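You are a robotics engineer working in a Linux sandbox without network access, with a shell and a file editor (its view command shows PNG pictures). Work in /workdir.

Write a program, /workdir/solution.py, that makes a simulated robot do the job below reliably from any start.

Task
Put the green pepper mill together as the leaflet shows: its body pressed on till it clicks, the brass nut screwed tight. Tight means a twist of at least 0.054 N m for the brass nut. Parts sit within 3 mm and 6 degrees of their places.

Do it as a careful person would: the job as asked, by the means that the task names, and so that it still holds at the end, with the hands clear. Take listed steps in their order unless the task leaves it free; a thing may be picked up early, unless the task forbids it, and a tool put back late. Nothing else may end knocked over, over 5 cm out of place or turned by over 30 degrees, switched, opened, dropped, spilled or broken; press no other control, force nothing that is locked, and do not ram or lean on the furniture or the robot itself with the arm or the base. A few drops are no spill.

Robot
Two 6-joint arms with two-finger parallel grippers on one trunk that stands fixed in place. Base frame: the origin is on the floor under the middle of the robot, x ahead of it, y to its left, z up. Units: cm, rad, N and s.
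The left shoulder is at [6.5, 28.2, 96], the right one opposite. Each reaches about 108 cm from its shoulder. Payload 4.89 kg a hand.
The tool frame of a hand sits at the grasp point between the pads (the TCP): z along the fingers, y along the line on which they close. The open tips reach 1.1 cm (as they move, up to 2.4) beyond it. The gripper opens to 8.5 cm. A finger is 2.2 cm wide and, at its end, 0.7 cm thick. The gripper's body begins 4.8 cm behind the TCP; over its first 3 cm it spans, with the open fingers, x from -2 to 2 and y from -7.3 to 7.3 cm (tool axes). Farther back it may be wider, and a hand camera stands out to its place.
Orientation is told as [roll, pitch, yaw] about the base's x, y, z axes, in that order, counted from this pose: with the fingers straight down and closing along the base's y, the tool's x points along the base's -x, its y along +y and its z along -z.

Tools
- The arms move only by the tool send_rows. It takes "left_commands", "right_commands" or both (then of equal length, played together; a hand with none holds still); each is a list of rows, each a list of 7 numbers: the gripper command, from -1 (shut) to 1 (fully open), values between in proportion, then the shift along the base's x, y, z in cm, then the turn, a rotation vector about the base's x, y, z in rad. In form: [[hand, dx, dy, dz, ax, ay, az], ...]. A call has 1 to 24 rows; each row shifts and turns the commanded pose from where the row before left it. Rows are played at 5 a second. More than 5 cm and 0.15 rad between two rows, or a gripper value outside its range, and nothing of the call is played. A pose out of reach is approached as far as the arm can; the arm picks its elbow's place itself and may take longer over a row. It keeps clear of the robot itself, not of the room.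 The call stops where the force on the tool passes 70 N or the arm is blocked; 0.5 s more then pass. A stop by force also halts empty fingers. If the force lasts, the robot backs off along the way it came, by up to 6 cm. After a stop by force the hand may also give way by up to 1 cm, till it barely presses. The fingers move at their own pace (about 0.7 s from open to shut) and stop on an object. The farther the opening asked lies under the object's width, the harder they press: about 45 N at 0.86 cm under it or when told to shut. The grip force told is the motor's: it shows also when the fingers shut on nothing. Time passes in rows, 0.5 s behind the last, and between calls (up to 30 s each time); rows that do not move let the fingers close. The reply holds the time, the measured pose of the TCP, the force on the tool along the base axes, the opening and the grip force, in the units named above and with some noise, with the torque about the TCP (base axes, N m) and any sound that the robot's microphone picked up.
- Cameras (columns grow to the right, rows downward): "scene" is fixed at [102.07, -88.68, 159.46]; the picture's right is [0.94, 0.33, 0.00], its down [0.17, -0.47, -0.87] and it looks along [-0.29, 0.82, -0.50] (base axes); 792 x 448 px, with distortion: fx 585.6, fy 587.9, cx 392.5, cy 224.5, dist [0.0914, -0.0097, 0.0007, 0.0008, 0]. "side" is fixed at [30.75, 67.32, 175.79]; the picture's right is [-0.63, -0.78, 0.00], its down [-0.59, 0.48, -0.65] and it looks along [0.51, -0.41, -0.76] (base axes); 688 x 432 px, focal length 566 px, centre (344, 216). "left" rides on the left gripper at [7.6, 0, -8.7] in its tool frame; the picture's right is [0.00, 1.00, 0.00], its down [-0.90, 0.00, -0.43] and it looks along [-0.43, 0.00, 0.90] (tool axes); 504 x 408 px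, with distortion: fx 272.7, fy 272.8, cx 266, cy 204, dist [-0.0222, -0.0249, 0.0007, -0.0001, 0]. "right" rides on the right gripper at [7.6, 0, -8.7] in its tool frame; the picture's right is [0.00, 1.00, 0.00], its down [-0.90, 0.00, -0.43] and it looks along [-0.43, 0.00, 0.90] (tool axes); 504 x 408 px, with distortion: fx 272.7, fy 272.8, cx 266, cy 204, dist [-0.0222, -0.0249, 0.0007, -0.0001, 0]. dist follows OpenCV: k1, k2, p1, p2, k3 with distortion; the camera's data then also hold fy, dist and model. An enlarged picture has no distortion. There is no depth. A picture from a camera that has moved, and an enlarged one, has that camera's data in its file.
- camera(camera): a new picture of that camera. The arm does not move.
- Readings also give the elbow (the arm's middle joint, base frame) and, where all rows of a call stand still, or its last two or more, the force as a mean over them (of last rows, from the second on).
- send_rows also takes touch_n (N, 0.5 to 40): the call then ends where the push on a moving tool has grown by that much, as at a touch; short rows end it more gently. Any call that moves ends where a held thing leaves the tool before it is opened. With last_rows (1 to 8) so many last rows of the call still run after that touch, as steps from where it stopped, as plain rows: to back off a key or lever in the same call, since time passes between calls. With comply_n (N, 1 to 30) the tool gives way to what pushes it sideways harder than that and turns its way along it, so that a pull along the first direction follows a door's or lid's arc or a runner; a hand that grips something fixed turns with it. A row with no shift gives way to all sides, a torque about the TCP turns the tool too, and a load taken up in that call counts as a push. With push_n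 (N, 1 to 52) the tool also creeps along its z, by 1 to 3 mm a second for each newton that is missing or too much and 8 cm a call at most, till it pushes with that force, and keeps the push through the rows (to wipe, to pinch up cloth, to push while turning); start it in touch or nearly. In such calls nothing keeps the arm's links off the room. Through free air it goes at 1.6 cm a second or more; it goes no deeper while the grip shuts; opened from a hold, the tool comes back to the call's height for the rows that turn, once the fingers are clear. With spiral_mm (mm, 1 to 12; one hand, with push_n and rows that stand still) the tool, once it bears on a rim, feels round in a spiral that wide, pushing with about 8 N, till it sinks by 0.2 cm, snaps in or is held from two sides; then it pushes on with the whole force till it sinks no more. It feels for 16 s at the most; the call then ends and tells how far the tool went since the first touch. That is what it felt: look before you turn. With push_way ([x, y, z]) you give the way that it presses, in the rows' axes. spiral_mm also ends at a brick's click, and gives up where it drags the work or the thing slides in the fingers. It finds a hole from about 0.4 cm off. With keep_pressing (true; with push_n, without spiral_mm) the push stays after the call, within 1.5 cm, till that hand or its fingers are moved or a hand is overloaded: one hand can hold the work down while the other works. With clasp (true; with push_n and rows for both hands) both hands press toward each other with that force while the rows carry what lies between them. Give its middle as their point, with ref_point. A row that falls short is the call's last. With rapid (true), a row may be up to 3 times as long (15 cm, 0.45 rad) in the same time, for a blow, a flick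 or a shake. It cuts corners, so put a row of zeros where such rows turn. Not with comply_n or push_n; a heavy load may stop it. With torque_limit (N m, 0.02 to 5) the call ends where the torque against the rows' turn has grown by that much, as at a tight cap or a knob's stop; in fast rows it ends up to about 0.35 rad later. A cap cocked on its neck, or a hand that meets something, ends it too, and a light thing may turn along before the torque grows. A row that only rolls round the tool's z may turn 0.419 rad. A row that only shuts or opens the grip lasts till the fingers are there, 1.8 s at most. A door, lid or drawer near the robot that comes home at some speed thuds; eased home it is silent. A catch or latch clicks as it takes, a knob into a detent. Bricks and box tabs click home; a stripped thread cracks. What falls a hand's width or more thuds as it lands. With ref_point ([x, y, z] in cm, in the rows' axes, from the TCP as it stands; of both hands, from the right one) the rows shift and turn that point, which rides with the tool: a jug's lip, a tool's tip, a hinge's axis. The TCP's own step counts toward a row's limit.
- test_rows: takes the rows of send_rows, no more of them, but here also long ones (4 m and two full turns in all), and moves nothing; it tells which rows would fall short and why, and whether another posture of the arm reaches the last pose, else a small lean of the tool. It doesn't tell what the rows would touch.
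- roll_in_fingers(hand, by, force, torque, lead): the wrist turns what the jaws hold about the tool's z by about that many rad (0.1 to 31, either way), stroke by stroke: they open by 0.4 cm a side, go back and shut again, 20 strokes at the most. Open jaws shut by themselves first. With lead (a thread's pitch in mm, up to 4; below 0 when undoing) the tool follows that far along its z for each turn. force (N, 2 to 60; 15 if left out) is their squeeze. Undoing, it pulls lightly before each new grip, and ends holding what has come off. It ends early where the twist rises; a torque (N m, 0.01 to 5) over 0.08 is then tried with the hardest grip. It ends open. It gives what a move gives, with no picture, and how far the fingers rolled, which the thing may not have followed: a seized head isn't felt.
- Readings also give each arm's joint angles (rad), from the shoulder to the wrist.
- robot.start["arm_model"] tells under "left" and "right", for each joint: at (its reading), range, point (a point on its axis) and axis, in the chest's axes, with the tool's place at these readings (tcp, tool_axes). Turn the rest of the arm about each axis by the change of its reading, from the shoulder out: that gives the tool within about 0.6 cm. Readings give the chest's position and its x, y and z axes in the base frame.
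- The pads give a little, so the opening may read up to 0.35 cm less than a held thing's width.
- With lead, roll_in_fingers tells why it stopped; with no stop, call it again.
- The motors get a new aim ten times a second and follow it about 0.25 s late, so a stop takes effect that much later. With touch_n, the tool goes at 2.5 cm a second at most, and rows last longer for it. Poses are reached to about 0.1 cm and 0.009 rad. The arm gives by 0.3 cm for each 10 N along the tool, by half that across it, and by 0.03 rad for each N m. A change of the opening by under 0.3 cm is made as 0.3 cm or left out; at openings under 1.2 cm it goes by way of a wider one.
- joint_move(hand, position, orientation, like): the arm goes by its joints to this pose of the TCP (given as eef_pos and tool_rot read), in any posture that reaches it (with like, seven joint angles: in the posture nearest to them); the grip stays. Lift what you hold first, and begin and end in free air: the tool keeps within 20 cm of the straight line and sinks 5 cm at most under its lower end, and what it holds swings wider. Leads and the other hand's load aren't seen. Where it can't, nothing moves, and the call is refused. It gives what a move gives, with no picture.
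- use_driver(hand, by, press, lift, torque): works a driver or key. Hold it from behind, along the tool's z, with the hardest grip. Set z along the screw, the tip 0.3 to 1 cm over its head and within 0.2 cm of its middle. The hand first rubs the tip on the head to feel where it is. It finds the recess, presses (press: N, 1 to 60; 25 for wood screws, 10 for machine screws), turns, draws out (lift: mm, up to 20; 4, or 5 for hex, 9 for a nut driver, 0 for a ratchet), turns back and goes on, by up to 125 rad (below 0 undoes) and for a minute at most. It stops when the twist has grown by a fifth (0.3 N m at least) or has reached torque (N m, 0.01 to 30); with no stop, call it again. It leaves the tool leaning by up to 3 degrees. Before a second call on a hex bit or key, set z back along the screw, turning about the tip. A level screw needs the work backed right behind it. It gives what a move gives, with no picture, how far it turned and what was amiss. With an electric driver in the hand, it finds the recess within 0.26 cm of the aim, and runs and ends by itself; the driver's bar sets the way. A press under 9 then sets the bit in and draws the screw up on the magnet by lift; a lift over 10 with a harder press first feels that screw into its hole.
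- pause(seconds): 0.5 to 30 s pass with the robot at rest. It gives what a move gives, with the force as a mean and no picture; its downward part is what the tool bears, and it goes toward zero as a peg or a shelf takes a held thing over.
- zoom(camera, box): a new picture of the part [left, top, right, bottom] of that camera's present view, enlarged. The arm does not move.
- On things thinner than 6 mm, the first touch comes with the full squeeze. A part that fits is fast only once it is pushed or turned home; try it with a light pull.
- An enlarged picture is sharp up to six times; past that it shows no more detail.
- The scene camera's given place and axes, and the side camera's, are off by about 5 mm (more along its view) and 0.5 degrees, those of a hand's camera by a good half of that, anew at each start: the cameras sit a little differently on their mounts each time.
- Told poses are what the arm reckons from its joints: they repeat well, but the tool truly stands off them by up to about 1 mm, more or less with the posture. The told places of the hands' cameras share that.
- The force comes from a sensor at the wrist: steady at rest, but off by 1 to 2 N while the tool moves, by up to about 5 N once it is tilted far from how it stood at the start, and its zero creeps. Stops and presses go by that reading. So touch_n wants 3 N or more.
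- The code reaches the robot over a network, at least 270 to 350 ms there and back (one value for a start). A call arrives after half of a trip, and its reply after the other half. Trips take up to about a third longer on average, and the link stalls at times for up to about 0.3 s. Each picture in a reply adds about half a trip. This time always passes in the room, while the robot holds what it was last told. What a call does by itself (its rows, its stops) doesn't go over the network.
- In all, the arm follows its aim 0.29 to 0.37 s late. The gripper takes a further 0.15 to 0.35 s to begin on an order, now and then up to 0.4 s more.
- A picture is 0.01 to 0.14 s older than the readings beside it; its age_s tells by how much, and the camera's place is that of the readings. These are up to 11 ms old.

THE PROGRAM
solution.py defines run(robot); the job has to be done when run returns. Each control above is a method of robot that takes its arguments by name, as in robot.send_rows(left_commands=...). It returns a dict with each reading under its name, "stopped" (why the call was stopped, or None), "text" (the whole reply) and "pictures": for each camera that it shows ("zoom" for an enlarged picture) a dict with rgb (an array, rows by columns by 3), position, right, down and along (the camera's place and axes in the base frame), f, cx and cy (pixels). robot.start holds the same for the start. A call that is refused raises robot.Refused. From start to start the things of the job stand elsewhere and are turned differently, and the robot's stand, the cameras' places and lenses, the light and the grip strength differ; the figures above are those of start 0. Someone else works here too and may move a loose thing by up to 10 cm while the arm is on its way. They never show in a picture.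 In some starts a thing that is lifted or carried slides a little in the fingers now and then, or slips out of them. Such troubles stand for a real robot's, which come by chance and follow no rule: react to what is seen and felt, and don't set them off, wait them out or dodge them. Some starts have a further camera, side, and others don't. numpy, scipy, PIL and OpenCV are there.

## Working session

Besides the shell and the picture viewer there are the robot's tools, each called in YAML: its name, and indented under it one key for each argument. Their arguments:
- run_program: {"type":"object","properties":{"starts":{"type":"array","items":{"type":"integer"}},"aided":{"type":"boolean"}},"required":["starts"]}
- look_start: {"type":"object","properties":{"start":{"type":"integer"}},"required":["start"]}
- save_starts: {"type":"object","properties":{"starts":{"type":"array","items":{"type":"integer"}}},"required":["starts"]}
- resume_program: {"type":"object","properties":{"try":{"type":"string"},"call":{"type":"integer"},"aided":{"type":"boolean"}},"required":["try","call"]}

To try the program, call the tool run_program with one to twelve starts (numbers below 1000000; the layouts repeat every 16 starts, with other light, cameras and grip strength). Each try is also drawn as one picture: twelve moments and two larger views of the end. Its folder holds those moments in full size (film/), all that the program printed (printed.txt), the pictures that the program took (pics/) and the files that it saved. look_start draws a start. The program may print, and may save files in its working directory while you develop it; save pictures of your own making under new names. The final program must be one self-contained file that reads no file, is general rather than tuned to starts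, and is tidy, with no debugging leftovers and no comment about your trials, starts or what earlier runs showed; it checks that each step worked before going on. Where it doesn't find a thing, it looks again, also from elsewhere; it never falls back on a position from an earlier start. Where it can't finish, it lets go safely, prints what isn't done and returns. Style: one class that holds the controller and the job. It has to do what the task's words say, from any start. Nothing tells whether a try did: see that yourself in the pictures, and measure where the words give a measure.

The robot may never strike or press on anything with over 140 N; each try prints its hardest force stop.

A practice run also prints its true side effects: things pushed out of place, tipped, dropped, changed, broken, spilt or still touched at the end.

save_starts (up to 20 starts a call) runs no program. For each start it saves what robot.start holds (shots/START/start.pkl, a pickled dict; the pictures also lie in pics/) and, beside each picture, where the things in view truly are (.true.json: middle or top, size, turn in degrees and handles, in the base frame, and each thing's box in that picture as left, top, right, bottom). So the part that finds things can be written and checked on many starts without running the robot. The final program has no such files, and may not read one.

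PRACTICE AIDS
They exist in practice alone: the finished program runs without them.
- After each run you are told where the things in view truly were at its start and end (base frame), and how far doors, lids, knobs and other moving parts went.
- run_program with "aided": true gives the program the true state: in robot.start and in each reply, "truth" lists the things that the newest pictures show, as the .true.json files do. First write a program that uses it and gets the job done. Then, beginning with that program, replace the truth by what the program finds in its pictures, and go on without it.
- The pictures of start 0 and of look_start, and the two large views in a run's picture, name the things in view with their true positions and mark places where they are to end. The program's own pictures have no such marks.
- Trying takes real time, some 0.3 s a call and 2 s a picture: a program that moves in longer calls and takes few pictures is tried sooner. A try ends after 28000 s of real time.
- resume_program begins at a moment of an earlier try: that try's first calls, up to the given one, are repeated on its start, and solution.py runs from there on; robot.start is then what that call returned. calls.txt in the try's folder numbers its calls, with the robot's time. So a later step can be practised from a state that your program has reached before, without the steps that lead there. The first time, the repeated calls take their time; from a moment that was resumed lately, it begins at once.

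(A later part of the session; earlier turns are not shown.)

```bash
cd /workdir; ls runs/061_start247 runs/061_start247/film; head -c 1500 runs/061_start247/calls.txt; echo; grep -n -i "left the tool\|thud" runs/061_start247/calls.txt | cut -c1-300; cat dev/zs.py
```

```text
runs/061_start247:
calls.txt
film
film.png
pics
printed.txt
solution.py

runs/061_start247/film:
00_0s.png
01_29s.png
02_65s.png
03_101s.png
04_130s.png
05_186s.png
06_234s.png
07_326s.png
08_407s.png
09_511s.png
10_704s.png
11_776s.png
1 2.2 s send_rows
2 3.9 s send_rows
3 4.2 s zoom
4 6.8 s send_rows
5 7.2 s zoom
6 10.6 s send_rows
7 11.0 s zoom
8 16.4 s send_rows
9 16.8 s zoom
10 19.2 s send_rows
11 19.5 s zoom
12 21.6 s zoom
13 25.4 s send_rows
14 28.8 s send_rows
15 29.1 s zoom
16 31.7 s send_rows
17 32.1 s zoom
18 35.5 s send_rows
19 35.9 s zoom
20 41.3 s send_rows
21 41.7 s zoom
22 44.0 s send_rows
23 44.4 s zoom
24 46.4 s zoom
25 51.1 s send_rows
26 51.6 s zoom
27 53.1 s zoom
28 54.7 s zoom
29 55.6 s zoom
30 56.5 s zoom
31 57.5 s zoom
32 58.4 s zoom
33 59.4 s zoom
34 65.4 s send_rows
35 65.8 s zoom
36 70.6 s zoom
37 85.2 s send_rows
38 86.8 s send_rows
39 92.6 s send_rows
40 92.9 s zoom
41 95.4 s send_rows
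42 95.7 s zoom
43 97.4 s send_rows
44 101.0 s send_rows
45 101.4 s zoom
46 103.1 s send_rows
47 105.6 s send_rows
48 105.9 s zoom
49 107.9 s send_rows
50 108.2 s zoom
51 115.4 s send_rows
52 118.6 s send_rows
53 119.0 s zoom
54 120.7 s send_rows
55 122.7 s send_rows
56 123.0 s zoom
57 124.7 s send_rows
58 128.7 s send_rows
59 130.3 s send_rows
60 132.3 s send_rows
61 132.7 s zoom
62 138.2 s send_rows
63 144.1 s send_rows
64 144.5 s zoom
65 147.1 s send_rows
66 147.5 s zoom
67 149.9 s send_rows
68 151.8 s send_rows
69 153.6 s send_rows
70 154.0 s zoom
71 156.0 s send_rows
72 156.3 s zoom
73 157.9 s send_rows
74 161.5 s send_rows
75 161.9 s zoom
76 163.5 s send_rows
77 165.1 s send_rows
78 165.5 s zoom
79 167.3 s send_rows
80 167.7 s zoom
81 171.2 s send_rows
82 171.6 s zoom
83 172.2 s zoom
84 173.7 
# zs.py RUN cols scale idx...: montage of the program's zoom pictures of an unlogged run
import glob,sys
sys.path.insert(0,'/workdir/dev'); from mont import mont
r='/workdir/runs/'+sys.argv[1]
z=[l.split() for l in open(r+'/calls.txt') if 'zoom' in l]; P=sorted(glob.glob(r+'/pics/*_zoom.png'))
if len(sys.argv)==2: print(' '.join(f'{i}:{l[0]}@{float(l[1]):.0f}' for i,l in enumerate(z)))
else:
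    k=list(map(int,sys.argv[4:])); mont([P[i] for i in k],int(sys.argv[2]),'/workdir/pics/a.png',float(sys.argv[3]),[f'{i} {z[i][1]}' for i in k])
```

View /workdir/runs/061_start247/film.png

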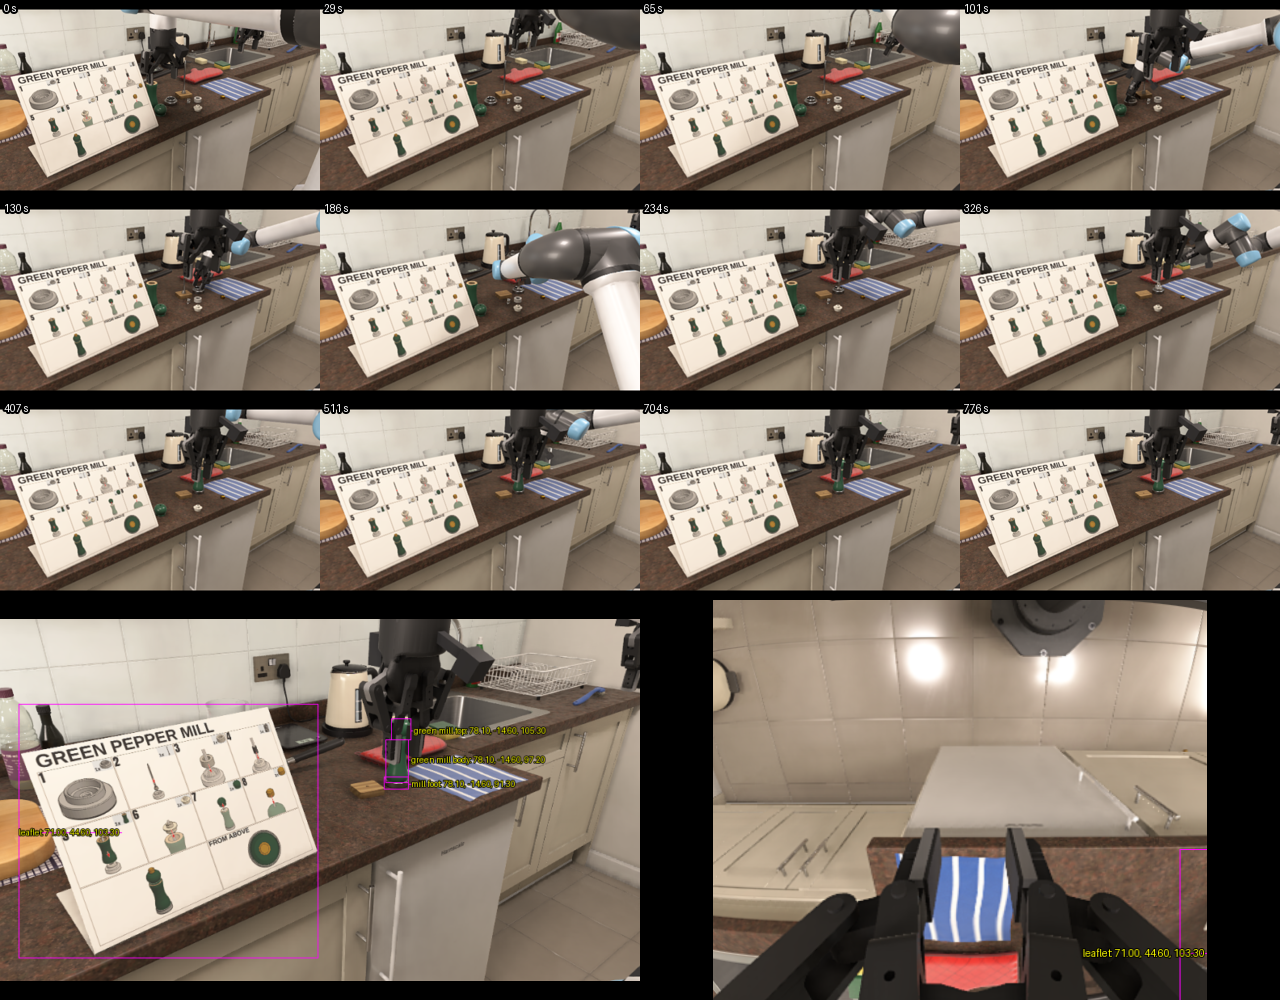

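```bash
cd /workdir && python dev/zs.py 061_start247 | tr ' ' '\n' | awk -F@ '$2>480 && $2<620' | tr '\n' ' '; echo; awk '$2>505 && $2<600' runs/061_start247/calls.txt | tr '\n' ';'; echo; python dev/zs.py 061_start242
```

```text
84:234@481 85:238@490 86:240@492 87:243@498 88:246@501 89:248@504 90:251@515 91:252@516 92:258@528 93:261@532 94:266@541 95:268@546 96:270@548 97:273@555 98:275@558 99:278@563 100:281@567 101:283@569 102:290@585 103:292@588 104:294@592 105:296@598 106:298@601 107:299@602 108:302@610 109:304@613 110:306@616 
249 510.5 s send_rows;250 514.9 s send_rows;251 515.2 s zoom;252 515.8 s zoom;253 517.3 s send_rows;254 519.2 s send_rows;255 524.4 s send_rows;256 525.9 s send_rows;257 527.1 s send_rows;258 527.5 s zoom;259 529.6 s send_rows;260 531.5 s send_rows;261 531.8 s zoom;262 533.3 s send_rows;263 537.5 s send_rows;264 539.1 s send_rows;265 540.9 s send_rows;266 541.2 s zoom;267 545.1 s send_rows;268 545.5 s zoom;269 548.1 s send_rows;270 548.5 s zoom;271 550.6 s send_rows;272 554.4 s send_rows;273 554.8 s zoom;274 557.2 s send_rows;275 557.6 s zoom;276 559.1 s send_rows;277 562.5 s send_rows;278 562.8 s zoom;279 564.4 s send_rows;280 566.2 s send_rows;281 566.6 s zoom;282 568.4 s send_rows;283 569.0 s zoom;284 572.1 s send_rows;285 574.0 s pause;286 575.8 s send_rows;287 578.2 s send_rows;288 581.9 s send_rows;289 585.1 s send_rows;290 585.4 s zoom;291 588.0 s send_rows;292 588.5 s zoom;293 591.9 s send_rows;294 592.2 s zoom;295 597.6 s send_rows;296 598.0 s zoom;
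0:3@4 1:5@7 2:7@11 3:9@17 4:11@19 5:12@22 6:15@29 7:17@32 8:19@36 9:21@42 10:23@44 11:24@46 12:26@51 13:28@55 14:29@56 15:30@57 16:31@58 17:32@58 18:33@59 19:34@60 20:37@73 21:39@75 22:42@81 23:45@85 24:47@87 25:49@94 26:52@98 27:57@108 28:60@119 29:62@122 30:65@127 31:67@130 32:70@135 33:73@139 34:75@141 35:78@149 36:79@150 37:83@156 38:89@167 39:91@169 40:93@172 41:96@178 42:98@180 43:101@185 44:104@190 45:106@192 46:108@198 47:109@198 48:115@214 49:121@225 50:123@228 51:125@230 52:128@237 53:130@239 54:133@244 55:139@258 56:148@281 57:150@284 58:152@287 59:155@294 60:157@297 61:160@302 62:163@306 63:165@308 64:168@320 65:169@320 66:175@336 67:181@348 68:185@359 69:187@362 70:194@378 71:196@381 72:199@386 73:201@388 74:204@394 75:207@397 76:209@399 77:212@408 78:213@409 79:218@420 80:223@429 81:225@432 82:227@435 83:230@443 84:232@445 85:235@450 86:238@454 87:240@456 88:242@463 89:243@464 90:249@475 91:253@480 92:256@484 93:261@494 94:264@504 95:266@506 96:269@511 97:271@513 98:274@519 99:277@522 100:279@524 101:282@533 102:283@533 103:286@537 104:291@546 105:295@552 106:297@556 107:305@573 108:307@576 109:319@753 110:321@756
```

```bash
cd /workdir && python dev/zs.py 061_start247 4 0.6 96 97 98 99 100 101 102 103 && cp pics/a.png pics/b.png && python dev/zs.py 061_start242 4 0.6 62 63 64 65 66 67 68 69 70 76 77 78
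```

```text
(no output)
```

View /workdir/pics/b.png

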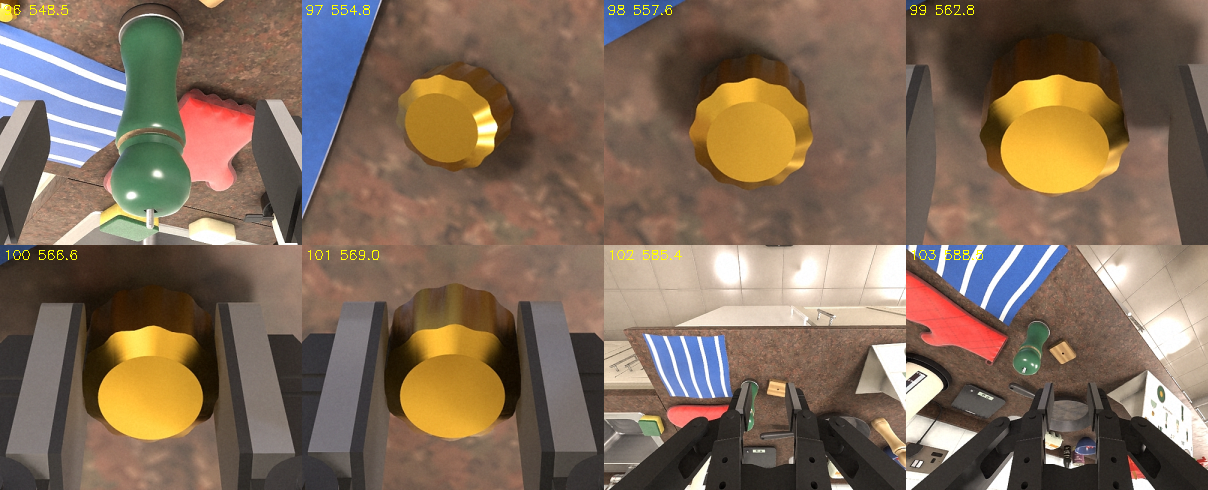

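View /workdir/pics/a.png

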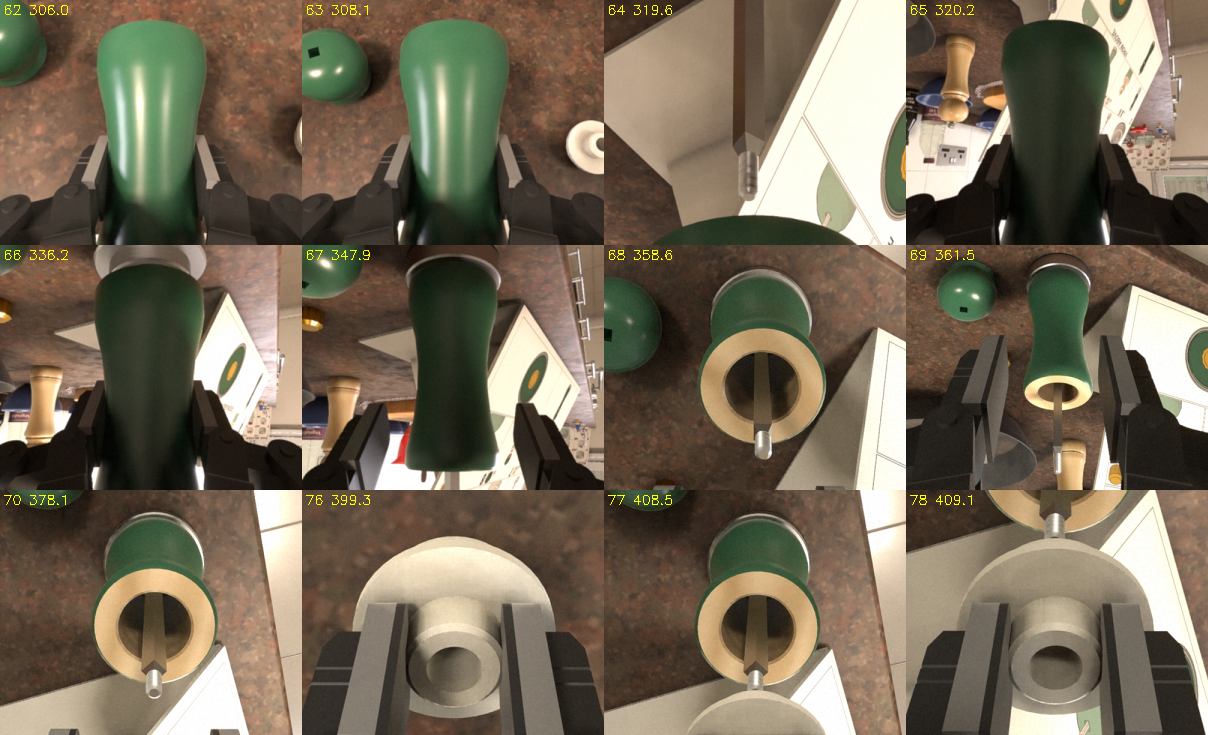

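```bash
cd /workdir && python dev/zs.py 061_start242 4 0.6 53 54 55 56
```

```text
(no output)
```

View /workdir/pics/a.png

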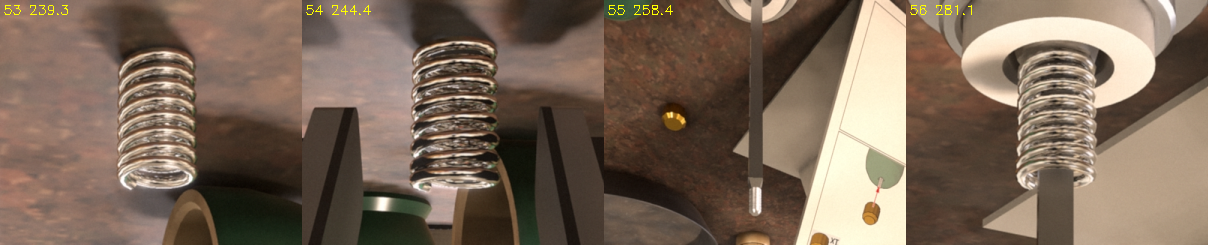

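run_program:
  starts: [248,249,250,251,252,253,254,255,256,257,258,259]

```text
start 248: the program ran to its end; ended at 737 s after 299 calls; force stops 0; side effects: none; picture: runs/062_start248/film.png
truly, at the start (base frame, cm): mill foot middle [71.6, -1.1, 91.3], turned -163.0 degrees; mill shaft middle [73.1, -16.7, 99.7], turned -56.0 degrees; grinding ring middle [60.9, -20.9, 90.9], turned 143.0 degrees; mill spring middle [64.0, 3.8, 91.2], turned -34.0 degrees; shaft guide middle [57.7, 12.9, 91.3], turned -180.0 degrees; green mill top middle [65.8, 11.7, 92.2], turned 38.0 degrees; green mill body middle [74.4, 10.5, 95.6], turned -88.0 degrees; brass nut middle [64.1, -9.6, 90.8], turned -144.0 degrees; leaflet middle [66.6, 38.8, 103.3], turned -87.0 degrees; shaft rack middle [73.1, -16.7, 90.9], turned -56.0 degrees; dish cloth middle [66.7, -38.2, 90.1], its own corners [[54.6, -25.8, 90.3], [54.1, -49.5, 90.1], [78.0, -50.1, 90.1], [78.5, -26.4, 90.1]], 100% lying open; salt mill nut middle [93.0, 34.0, 108.4], turned to 0.0 degrees (shut 0.0, open 180.0); salt mill head middle [93.0, 34.0, 105.2], turned to 0.0 degrees (shut 0.0, open 360.0)
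truly, at the end (base frame, cm): mill foot middle [71.6, -1.1, 91.3], turned -163.0 degrees; mill shaft middle [71.7, -1.2, 99.6], turned -74.0 degrees; grinding ring middle [71.6, -1.1, 92.5], turned 155.0 degrees; mill spring middle [71.7, -1.2, 94.4], turned -65.0 degrees; shaft guide middle [71.7, -1.1, 102.9], turned -173.0 degrees; green mill top middle [71.7, -1.1, 105.3], turned 17.0 degrees; green mill body middle [71.6, -1.1, 97.2], turned -79.0 degrees; brass nut middle [71.7, -1.2, 108.3], turned -149.0 degrees; leaflet middle [66.6, 38.8, 103.3], turned -87.0 degrees; dish cloth middle [66.7, -38.2, 90.1], its own corners [[54.6, -25.8, 90.3], [54.1, -49.5, 90.1], [78.0, -50.1, 90.1], [78.5, -26.4, 90.1]], 100% lying open
truly, parts that move: salt mill nut turns from 0 (shut) to 180 (open) degrees: 0 at the start, 0 to 0 on the way, 0 at the end; salt mill head turns from 0 (shut) to 360 (open) degrees: 0 at the start, 0 to 0 on the way, 0 at the end; kettle switch turns from 0 (shut) to 14 (open) degrees: 0 at the start, 0 to 0 on the way, 0 at the end; kitchen scale tare button slides from 0 (shut) to 2 (open) mm: -0 at the start, -0 to -0 on the way, -0 at the end

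start 249: the program ran to its end; ended at 796 s after 333 calls; force stops 0; side effects: none; picture: runs/062_start249/film.png
truly, at the start (base frame, cm): mill foot middle [65.4, 13.0, 91.3], turned 62.0 degrees; mill shaft middle [73.6, -5.0, 99.7], turned -122.0 degrees; grinding ring middle [57.2, 14.9, 90.9], turned 162.0 degrees; mill spring middle [72.6, 2.9, 91.2], turned 71.0 degrees; shaft guide middle [64.1, 0.4, 91.3], turned 71.0 degrees; green mill top middle [65.6, 22.3, 92.2], turned 9.0 degrees; green mill body middle [74.7, 21.1, 95.6], turned -87.0 degrees; brass nut middle [57.5, 4.0, 90.8], turned -60.0 degrees; leaflet middle [68.0, 49.0, 103.3], turned -90.0 degrees
truly, at the end (base frame, cm): mill foot middle [60.7, -7.9, 91.3], turned 47.0 degrees; mill shaft middle [60.7, -7.9, 99.6], turned -112.0 degrees; grinding ring middle [60.6, -7.9, 92.5], turned 146.0 degrees; mill spring middle [60.8, -8.0, 94.4], turned 28.0 degrees; shaft guide middle [60.7, -7.9, 102.9], turned 72.0 degrees; green mill top middle [60.8, -7.9, 105.3], turned -112.0 degrees; green mill body middle [60.7, -7.9, 97.2], turned -147.0 degrees; brass nut middle [60.7, -7.9, 108.3], turned -54.0 degrees; leaflet middle [68.0, 49.0, 103.3], turned -90.0 degrees; dish cloth middle [66.7, -28.2, 90.1], its own corners [[54.6, -15.8, 90.3], [54.1, -39.4, 90.1], [78.0, -40.1, 90.1], [78.5, -16.4, 90.1]], 100% lying open
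truly, parts that move: salt mill nut turns from 0 (shut) to 180 (open) degrees: 0 at the start, 0 to 0 on the way, 0 at the end; salt mill head turns from 0 (shut) to 360 (open) degrees: 0 at the start, 0 to 0 on the way, 0 at the end; kitchen scale tare button slides from 0 (shut) to 2 (open) mm: -0 at the start, -0 to -0 on the way, -0 at the end

start 250: the program ran to its end; ended at 729 s after 303 calls; force stops 0; side effects: none; picture: runs/062_start250/film.png
truly, at the start (base frame, cm): mill foot middle [63.8, -3.9, 91.3], turned 6.0 degrees; mill shaft middle [79.4, -3.7, 99.7], turned -109.0 degrees; grinding ring middle [62.1, 15.1, 90.9], turned 112.0 degrees; mill spring middle [66.5, -18.5, 91.2], turned 66.0 degrees; shaft guide middle [64.1, 3.9, 91.3], turned 87.0 degrees; green mill top middle [71.9, 13.9, 92.2], turned 121.0 degrees; green mill body middle [80.0, 14.0, 95.6], turned -90.0 degrees; brass nut middle [74.1, 5.2, 90.8], turned -17.0 degrees; leaflet middle [71.4, 42.8, 103.3], turned -88.0 degrees
truly, at the end (base frame, cm): mill foot middle [63.8, -3.9, 91.3], turned 6.0 degrees; mill shaft middle [63.8, -4.0, 99.6], turned -122.0 degrees; grinding ring middle [63.8, -3.9, 92.5], turned 82.0 degrees; mill spring middle [63.9, -4.0, 94.4], turned 79.0 degrees; shaft guide middle [63.8, -3.9, 102.9], turned 103.0 degrees; green mill top middle [63.9, -4.0, 105.3], turned 60.0 degrees; green mill body middle [63.8, -3.9, 97.2], turned -136.0 degrees; brass nut middle [63.8, -4.0, 108.3], turned -20.0 degrees; leaflet middle [71.4, 42.8, 103.3], turned -88.0 degrees
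truly, parts that move: salt mill nut turns from 0 (shut) to 180 (open) degrees: 0 at the start, 0 to 0 on the way, 0 at the end; salt mill head turns from 0 (shut) to 360 (open) degrees: 0 at the start, 0 to 0 on the way, 0 at the end; kitchen scale tare button slides from 0 (shut) to 2 (open) mm: -0 at the start, -0 to -0 on the way, -0 at the end

start 251: the program ran to its end; ended at 808 s after 329 calls; force stops 0; side effects: none; picture: runs/062_start251/film.png
truly, at the start (base frame, cm): mill foot middle [81.4, -1.0, 91.3], turned 13.0 degrees; mill shaft middle [87.2, -10.2, 99.7], turned -80.0 degrees; grinding ring middle [73.1, -7.8, 90.9], turned -120.0 degrees; mill spring middle [77.9, -15.4, 91.2], turned -49.0 degrees; shaft guide middle [74.7, 15.4, 91.3], turned -6.0 degrees; green mill top middle [72.1, 6.4, 92.2], turned 54.0 degrees; green mill body middle [84.7, 14.0, 92.7], turned -120.0 degrees; brass nut middle [87.1, -17.9, 90.8], turned 90.0 degrees
truly, at the end (base frame, cm): mill foot middle [72.7, -1.3, 91.3], turned 13.0 degrees; mill shaft middle [72.7, -1.2, 99.6], turned -71.0 degrees; grinding ring middle [72.8, -1.3, 92.5], turned -136.0 degrees; mill spring middle [72.7, -1.3, 94.4], turned -46.0 degrees; shaft guide middle [72.8, -1.2, 102.9], turned -63.0 degrees; green mill top middle [72.7, -1.2, 105.3], turned 110.0 degrees; green mill body middle [72.7, -1.3, 97.2], turned 153.0 degrees; brass nut middle [72.7, -1.2, 108.3], turned 98.0 degrees
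truly, parts that move: salt mill nut turns from 0 (shut) to 180 (open) degrees: 0 at the start, 0 to 0 on the way, 0 at the end; kitchen scale tare button slides from 0 (shut) to 2 (open) mm: -0 at the start, -0 to -0 on the way, -0 at the end; salt mill head turns from 0 (shut) to 360 (open) degrees: 0 at the start, 0 to 0 on the way, 0 at the end; kettle switch turns from 0 (shut) to 14 (open) degrees: 0 at the start, 0 to 0 on the way, 0 at the end

start 252: the program ran to its end; ended at 889 s after 378 calls; force stops 0; side effects: none; picture: runs/062_start252/film.png
truly, at the start (base frame, cm): mill foot middle [81.8, 9.9, 91.3], turned -166.0 degrees; mill shaft middle [89.0, 0.4, 99.7], turned -81.0 degrees; grinding ring middle [77.9, -1.7, 90.9], turned 16.0 degrees; mill spring middle [76.8, -6.9, 91.2], turned 176.0 degrees; shaft guide middle [72.2, 12.0, 91.3], turned 12.0 degrees; green mill top middle [76.9, 24.4, 92.2], turned 68.0 degrees; green mill body middle [89.7, 22.4, 95.6], turned -94.0 degrees; brass nut middle [86.5, -8.3, 90.8], turned -61.0 degrees
truly, at the end (base frame, cm): mill foot middle [73.7, 4.7, 91.3], turned -166.0 degrees; mill shaft middle [73.7, 4.7, 99.6], turned -56.0 degrees; grinding ring middle [73.7, 4.7, 92.5], turned 10.0 degrees; mill spring middle [73.6, 4.8, 94.4], turned -171.0 degrees; shaft guide middle [73.7, 4.7, 102.9], turned 20.0 degrees; green mill top middle [73.7, 4.7, 105.3], turned 35.0 degrees; green mill body middle [73.7, 4.7, 97.2], turned -139.0 degrees; brass nut middle [73.7, 4.7, 108.3], turned -39.0 degrees
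truly, parts that move: kitchen scale tare button slides from 0 (shut) to 2 (open) mm: -0 at the start, -0 to -0 on the way, -0 at the end; kettle switch turns from 0 (shut) to 14 (open) degrees: 0 at the start, 0 to 0 on the way, 0 at the end; salt mill nut turns from 0 (shut) to 180 (open) degrees: 0 at the start, 0 to 0 on the way, 0 at the end; salt mill head turns from 0 (shut) to 360 (open) degrees: 0 at the start, 0 to 0 on the way, 0 at the end
Trouble: the ring slipped out of the fingers.

start 253: the program ran to its end; ended at 1020 s after 460 calls; force stops 0; side effects: none; picture: runs/062_start253/film.png
truly, at the start (base frame, cm): mill foot middle [81.6, 1.8, 91.3], turned 61.0 degrees; mill shaft middle [85.2, -11.8, 99.7], turned -90.0 degrees; grinding ring middle [75.4, -14.4, 90.9], turned 110.0 degrees; mill spring middle [67.5, 7.6, 91.2], turned 136.0 degrees; shaft guide middle [68.8, 13.7, 91.3], turned 69.0 degrees; green mill top middle [71.7, -5.2, 92.2], turned 33.0 degrees; green mill body middle [79.4, 14.1, 92.7], turned -53.0 degrees; brass nut middle [68.3, 3.0, 90.8], turned -119.0 degrees; leaflet middle [76.9, 44.3, 103.3], turned -90.0 degrees
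truly, at the end (base frame, cm): mill foot middle [68.4, -12.9, 91.3], turned 61.0 degrees; mill shaft middle [68.4, -12.8, 99.6], turned -73.0 degrees; grinding ring middle [68.4, -12.9, 92.5], turned 114.0 degrees; mill spring middle [68.4, -12.8, 94.4], turned 166.0 degrees; shaft guide middle [68.4, -12.8, 102.9], turned 55.0 degrees; green mill top middle [68.4, -12.7, 105.3], turned 108.0 degrees; green mill body middle [68.4, -12.9, 97.2], turned 151.0 degrees; brass nut middle [68.4, -12.8, 108.3], turned -42.0 degrees
truly, parts that move: kitchen scale tare button slides from 0 (shut) to 2 (open) mm: -0 at the start, -0 to -0 on the way, -0 at the end; kettle switch turns from 0 (shut) to 14 (open) degrees: 0 at the start, 0 to 0 on the way, 0 at the end
Trouble: the ring slipped out of the fingers.
Trouble: the nut slipped out of the fingers.

start 254: the program ran to its end; ended at 927 s after 396 calls; force stops 0; side effects: none; picture: runs/062_start254/film.png
truly, at the start (base frame, cm): mill foot middle [85.7, 5.9, 91.3], turned -87.0 degrees; mill shaft middle [86.0, -5.0, 99.7], turned -64.0 degrees; grinding ring middle [73.5, -10.5, 90.9], turned 54.0 degrees; mill spring middle [79.5, -14.3, 91.2], turned 60.0 degrees; shaft guide middle [74.6, 2.0, 91.3], turned -92.0 degrees; green mill top middle [76.1, 16.8, 92.2], turned -19.0 degrees; green mill body middle [85.1, 16.5, 92.7], turned 83.0 degrees; brass nut middle [78.8, 10.5, 90.8], turned 86.0 degrees; dish cloth middle [81.7, -33.2, 90.1], its own corners [[69.6, -20.8, 90.3], [69.1, -44.5, 90.1], [93.0, -45.1, 90.1], [93.5, -21.4, 90.1]], 100% lying open; leaflet middle [81.0, 44.6, 103.3], turned -94.0 degrees
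truly, at the end (base frame, cm): mill foot middle [72.5, -4.2, 91.3], turned -55.0 degrees; mill shaft middle [72.5, -4.2, 99.6], turned -55.0 degrees; grinding ring middle [72.5, -4.3, 92.5], turned 12.0 degrees; mill spring middle [72.4, -4.2, 94.4], turned 73.0 degrees; shaft guide middle [72.5, -4.2, 102.9], turned -78.0 degrees; green mill top middle [72.5, -4.2, 105.3], turned -146.0 degrees; green mill body middle [72.5, -4.2, 97.2], turned 162.0 degrees; brass nut middle [72.5, -4.2, 108.3], turned 88.0 degrees
truly, parts that move: salt mill head turns from 0 (shut) to 360 (open) degrees: 0 at the start, 0 to 0 on the way, 0 at the end; salt mill nut turns from 0 (shut) to 180 (open) degrees: 0 at the start, 0 to 0 on the way, 0 at the end; kitchen scale tare button slides from 0 (shut) to 2 (open) mm: -0 at the start, -0 to -0 on the way, -0 at the end
Trouble: the foot slipped out of the fingers.

start 255: the program ran to its end; ended at 868 s after 366 calls; force stops 0; side effects: none; picture: runs/062_start255/film.png
truly, at the start (base frame, cm): mill foot middle [77.7, -9.1, 91.3], turned -4.0 degrees; mill shaft middle [79.8, -17.5, 99.7], turned -90.0 degrees; grinding ring middle [68.9, -26.8, 90.9], turned 148.0 degrees; mill spring middle [69.3, -2.4, 91.2], turned -173.0 degrees; shaft guide middle [62.4, -14.7, 91.3], turned -97.0 degrees; green mill top middle [68.7, 7.4, 92.2], turned 8.0 degrees; green mill body middle [78.1, 6.9, 92.7], turned -175.0 degrees; brass nut middle [71.1, -18.0, 90.8], turned 110.0 degrees; dish cloth middle [71.7, -43.2, 90.1], its own corners [[59.6, -30.8, 90.3], [59.1, -54.5, 90.1], [83.0, -55.1, 90.1], [83.5, -31.4, 90.1]], 100% lying open; shaft rack middle [79.8, -17.5, 90.9], turned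 -90.0 degrees; oven glove middle [95.1, -43.9, 91.4], turned -85.0 degrees
truly, at the end (base frame, cm): mill foot middle [79.9, -26.1, 91.3], turned -3.0 degrees; mill shaft middle [79.9, -26.1, 99.6], turned -70.0 degrees; grinding ring middle [79.9, -26.1, 92.5], turned 140.0 degrees; mill spring middle [79.8, -26.1, 94.4], turned 154.0 degrees; shaft guide middle [79.9, -26.1, 102.9], turned -114.0 degrees; green mill top middle [79.9, -26.1, 105.3], turned -68.0 degrees; green mill body middle [79.9, -26.1, 97.2], turned 121.0 degrees; brass nut middle [79.9, -26.1, 108.3], turned 80.0 degrees; leaflet middle [71.1, 33.1, 103.3], turned -90.0 degrees
truly, parts that move: salt mill nut turns from 0 (shut) to 180 (open) degrees: 0 at the start, 0 to 0 on the way, 0 at the end; salt mill head turns from 0 (shut) to 360 (open) degrees: 0 at the start, 0 to 0 on the way, 0 at the end; kitchen scale tare button slides from 0 (shut) to 2 (open) mm: -0 at the start, -0 to -0 on the way, -0 at the end; kettle switch turns from 0 (shut) to 14 (open) degrees: 0 at the start, 0 to 0 on the way, 0 at the end; kettle lid turns from 0 (shut) to 82 (open) degrees: -0 at the start, -0 to -0 on the way, -0 at the end
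Trouble: the body isn't where it was.

start 256: the program ran to its end; ended at 817 s after 329 calls; force stops 0; side effects: none; picture: runs/062_start256/film.png
truly, at the start (base frame, cm): mill foot middle [82.5, 7.3, 91.3], turned -104.0 degrees; mill shaft middle [90.5, -10.0, 99.7], turned -90.0 degrees; grinding ring middle [87.2, 19.5, 90.9], turned -161.0 degrees; mill spring middle [81.2, -18.9, 91.2], turned -92.0 degrees; shaft guide middle [71.6, 19.5, 91.3], turned 53.0 degrees; green mill top middle [72.6, 3.8, 92.2], turned 130.0 degrees; green mill body middle [78.8, -9.2, 92.7], turned 110.0 degrees; brass nut middle [83.5, 0.7, 90.8], turned 7.0 degrees; leaflet middle [82.2, 46.9, 103.3], turned -89.0 degrees
truly, at the end (base frame, cm): mill foot middle [72.6, -15.9, 91.3], turned -15.0 degrees; mill shaft middle [72.5, -16.0, 99.6], turned -85.0 degrees; grinding ring middle [72.6, -16.0, 92.5], turned 155.0 degrees; mill spring middle [72.5, -15.9, 94.4], turned -94.0 degrees; shaft guide middle [72.6, -16.0, 102.9], turned 31.0 degrees; green mill top middle [72.6, -16.0, 105.3], turned 98.0 degrees; green mill body middle [72.6, -15.9, 97.2], turned 146.0 degrees; brass nut middle [72.5, -16.0, 108.3], turned -35.0 degrees
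truly, parts that move: salt mill head turns from 0 (shut) to 360 (open) degrees: 0 at the start, 0 to 0 on the way, 0 at the end; salt mill nut turns from 0 (shut) to 180 (open) degrees: 0 at the start, 0 to 0 on the way, 0 at the end; kitchen scale tare button slides from 0 (shut) to 2 (open) mm: -0 at the start, -0 to -0 on the way, -0 at the end; kettle switch turns from 0 (shut) to 14 (open) degrees: 0 at the start, 0 to 0 on the way, 0 at the end

start 257: the program ran to its end; ended at 861 s after 343 calls; force stops 0; side effects: none; picture: runs/062_start257/film.png
truly, at the start (base frame, cm): mill foot middle [71.3, 0.0, 91.3], turned -156.0 degrees; mill shaft middle [75.5, -10.0, 99.7], turned -90.0 degrees; grinding ring middle [73.6, -17.8, 90.9], turned -76.0 degrees; mill spring middle [64.6, -3.7, 91.2], turned -131.0 degrees; shaft guide middle [61.8, -9.8, 91.3], turned 154.0 degrees; green mill top middle [72.0, 11.0, 92.2], turned -32.0 degrees; green mill body middle [56.5, 17.5, 92.7], turned -53.0 degrees; brass nut middle [60.1, -16.7, 90.8], turned -128.0 degrees; leaflet middle [65.2, 46.9, 103.3], turned -88.0 degrees; dish cloth middle [66.7, -33.2, 90.1], its own corners [[54.6, -20.8, 90.3], [54.1, -44.5, 90.1], [78.0, -45.1, 90.1], [78.5, -21.4, 90.1]], 100% lying open; shaft rack middle [75.5, -10.0, 90.9], turned -90.0 degrees
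truly, at the end (base frame, cm): mill foot middle [71.3, 0.0, 91.3], turned -156.0 degrees; mill shaft middle [71.3, -0.1, 99.6], turned -76.0 degrees; grinding ring middle [71.3, -0.1, 92.5], turned -76.0 degrees; mill spring middle [71.3, -0.1, 94.4], turned -149.0 degrees; shaft guide middle [71.3, 0.0, 102.9], turned 169.0 degrees; green mill top middle [71.3, 0.0, 105.3], turned 15.0 degrees; green mill body middle [71.3, 0.0, 97.2], turned -108.0 degrees; brass nut middle [71.3, -0.1, 108.3], turned -111.0 degrees; leaflet middle [65.2, 46.9, 103.3], turned -88.0 degrees; dish cloth middle [66.7, -33.2, 90.1], its own corners [[54.6, -20.8, 90.3], [54.1, -44.5, 90.1], [78.0, -45.1, 90.1], [78.5, -21.4, 90.1]], 100% lying open
truly, parts that move: salt mill nut turns from 0 (shut) to 180 (open) degrees: 0 at the start, 0 to 0 on the way, 0 at the end; salt mill head turns from 0 (shut) to 360 (open) degrees: 0 at the start, 0 to 0 on the way, 0 at the end; kitchen scale tare button slides from 0 (shut) to 2 (open) mm: -0 at the start, -0 to -0 on the way, -0 at the end; kettle switch turns from 0 (shut) to 14 (open) degrees: 0 at the start, 0 to 0 on the way, 0 at the end
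Trouble: the body isn't where it was.

start 258: the program ran to its end; ended at 794 s after 332 calls; force stops 0; side effects: none; picture: runs/062_start258/film.png
truly, at the start (base frame, cm): mill foot middle [81.8, 5.8, 91.3], turned -6.0 degrees; mill shaft middle [85.5, -5.0, 99.7], turned -90.0 degrees; grinding ring middle [65.0, 17.0, 90.9], turned 167.0 degrees; mill spring middle [75.0, -0.5, 91.2], turned 56.0 degrees; shaft guide middle [68.1, -4.2, 91.3], turned -24.0 degrees; green mill top middle [74.2, 15.2, 92.2], turned -161.0 degrees; green mill body middle [67.1, 5.8, 92.7], turned 168.0 degrees; brass nut middle [84.5, 23.0, 90.8], turned -151.0 degrees; dish cloth middle [76.7, -28.2, 90.1], its own corners [[64.6, -15.8, 90.3], [64.1, -39.5, 90.1], [88.0, -40.1, 90.1], [88.5, -16.4, 90.1]], 100% lying open; leaflet middle [75.3, 50.7, 103.3], turned -87.0 degrees; shaft rack middle [85.5, -5.0, 90.9], turned -90.0 degrees
truly, at the end (base frame, cm): mill foot middle [69.8, 23.0, 91.3], turned -36.0 degrees; mill shaft middle [69.8, 23.0, 99.6], turned -48.0 degrees; grinding ring middle [69.8, 23.0, 92.5], turned 155.0 degrees; mill spring middle [69.7, 22.9, 94.4], turned -19.0 degrees; shaft guide middle [69.8, 23.0, 102.9], turned 21.0 degrees; green mill top middle [69.7, 23.0, 105.3], turned 134.0 degrees; green mill body middle [69.8, 23.0, 97.2], turned -120.0 degrees; brass nut middle [69.8, 23.0, 108.3], turned -170.0 degrees
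truly, parts that move: salt mill head turns from 0 (shut) to 360 (open) degrees: 0 at the start, 0 to 0 on the way, 0 at the end; salt mill nut turns from 0 (shut) to 180 (open) degrees: 0 at the start, 0 to 0 on the way, 0 at the end; kitchen scale tare button slides from 0 (shut) to 2 (open) mm: -0 at the start, -0 to -0 on the way, -0 at the end; kettle switch turns from 0 (shut) to 14 (open) degrees: 0 at the start, 0 to 0 on the way, 0 at the end

start 259: the program ran to its end; ended at 874 s after 363 calls; force stops 0; side effects: none; picture: runs/062_start259/film.png
truly, at the start (base frame, cm): mill foot middle [78.2, -2.5, 91.3], turned 174.0 degrees; mill shaft middle [71.8, -11.9, 99.7], turned -98.0 degrees; grinding ring middle [70.0, -22.2, 90.9], turned 29.0 degrees; mill spring middle [71.8, -5.4, 91.2], turned 11.0 degrees; shaft guide middle [79.5, -10.3, 91.3], turned 3.0 degrees; green mill top middle [69.2, 11.4, 92.2], turned 39.0 degrees; green mill body middle [79.9, 10.8, 92.7], turned -49.0 degrees; brass nut middle [67.6, 2.9, 90.8], turned 62.0 degrees; leaflet middle [76.5, 40.6, 103.3], turned -92.0 degrees; shaft rack middle [71.8, -11.9, 90.9], turned -98.0 degrees; dish cloth middle [76.7, -38.2, 90.1], its own corners [[64.6, -25.8, 90.3], [64.1, -49.5, 90.1], [88.0, -50.1, 90.1], [88.5, -26.4, 90.1]], 100% lying open
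truly, at the end (base frame, cm): mill foot middle [67.6, -2.5, 91.3], turned 113.0 degrees; mill shaft middle [67.6, -2.6, 99.6], turned -112.0 degrees; grinding ring middle [67.7, -2.6, 92.5], turned 42.0 degrees; mill spring middle [67.6, -2.6, 94.4], turned 8.0 degrees; shaft guide middle [67.6, -2.6, 102.9], turned 5.0 degrees; green mill top middle [67.7, -2.7, 105.3], turned 68.0 degrees; green mill body middle [67.6, -2.5, 97.2], turned -165.0 degrees; brass nut middle [67.6, -2.6, 108.3], turned 83.0 degrees
truly, parts that move: salt mill nut turns from 0 (shut) to 180 (open) degrees: 0 at the start, 0 to 0 on the way, 0 at the end; salt mill head turns from 0 (shut) to 360 (open) degrees: 0 at the start, 0 to 0 on the way, 0 at the end
Trouble: the foot isn't where it was.
```

```bash
cd /workdir; cmp solution.py runs/062_start259/solution.py && cmp solution.py runs/061_start236/solution.py && echo identical; grep -c "^class " solution.py; grep -n "^import\|^from" solution.py; grep -H . runs/061_start*/printed.txt runs/062_start*/printed.txt | cut -c1-110
```

```text
identical
1
6:import functools
7:import itertools
9:import cv2
10:import numpy as np
11:from scipy import ndimage
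12:from scipy.optimize import least_squares
13:from scipy.sparse.csgraph import dijkstra
14:from scipy.spatial.transform import Rotation
runs/061_start237/printed.txt:Trouble: the body isn't where it was.
runs/061_start243/printed.txt:Trouble: the guide isn't where it was.
runs/061_start244/printed.txt:Trouble: the foot isn't where it was.
runs/061_start245/printed.txt:Trouble: the spring isn't where it was.
runs/061_start246/printed.txt:Trouble: the spring isn't where it was.
runs/061_start247/printed.txt:Trouble: the nut slipped out of the fingers.
runs/061_start247/printed.txt:Trouble: the nut can't be seen.
runs/061_start247/printed.txt:Trouble: the nut can't be seen.
runs/061_start247/printed.txt:Trouble: the nut can't be seen.
runs/061_start247/printed.txt:Trouble: the nut can't be seen.
runs/061_start247/printed.txt:Not done: put on the nut, tighten the nut.
runs/062_start252/printed.txt:Trouble: the ring slipped out of the fingers.
runs/062_start253/printed.txt:Trouble: the ring slipped out of the fingers.
runs/062_start253/printed.txt:Trouble: the nut slipped out of the fingers.
runs/062_start254/printed.txt:Trouble: the foot slipped out of the fingers.
runs/062_start255/printed.txt:Trouble: the body isn't where it was.
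runs/062_start257/printed.txt:Trouble: the body isn't where it was.
runs/062_start259/printed.txt:Trouble: the foot isn't where it was.
```

View /workdir/runs/062_start253/film.png

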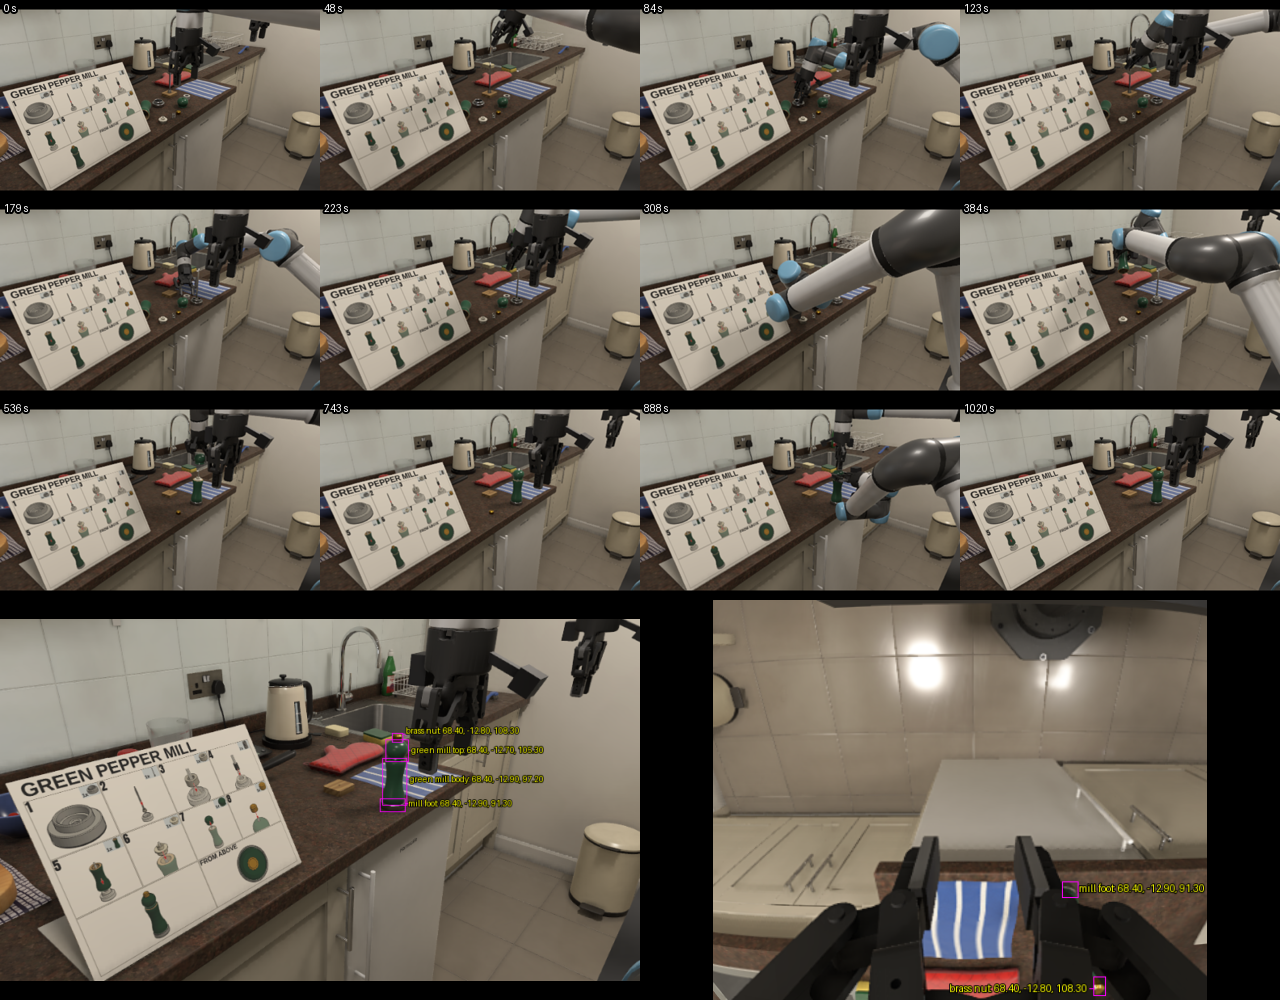

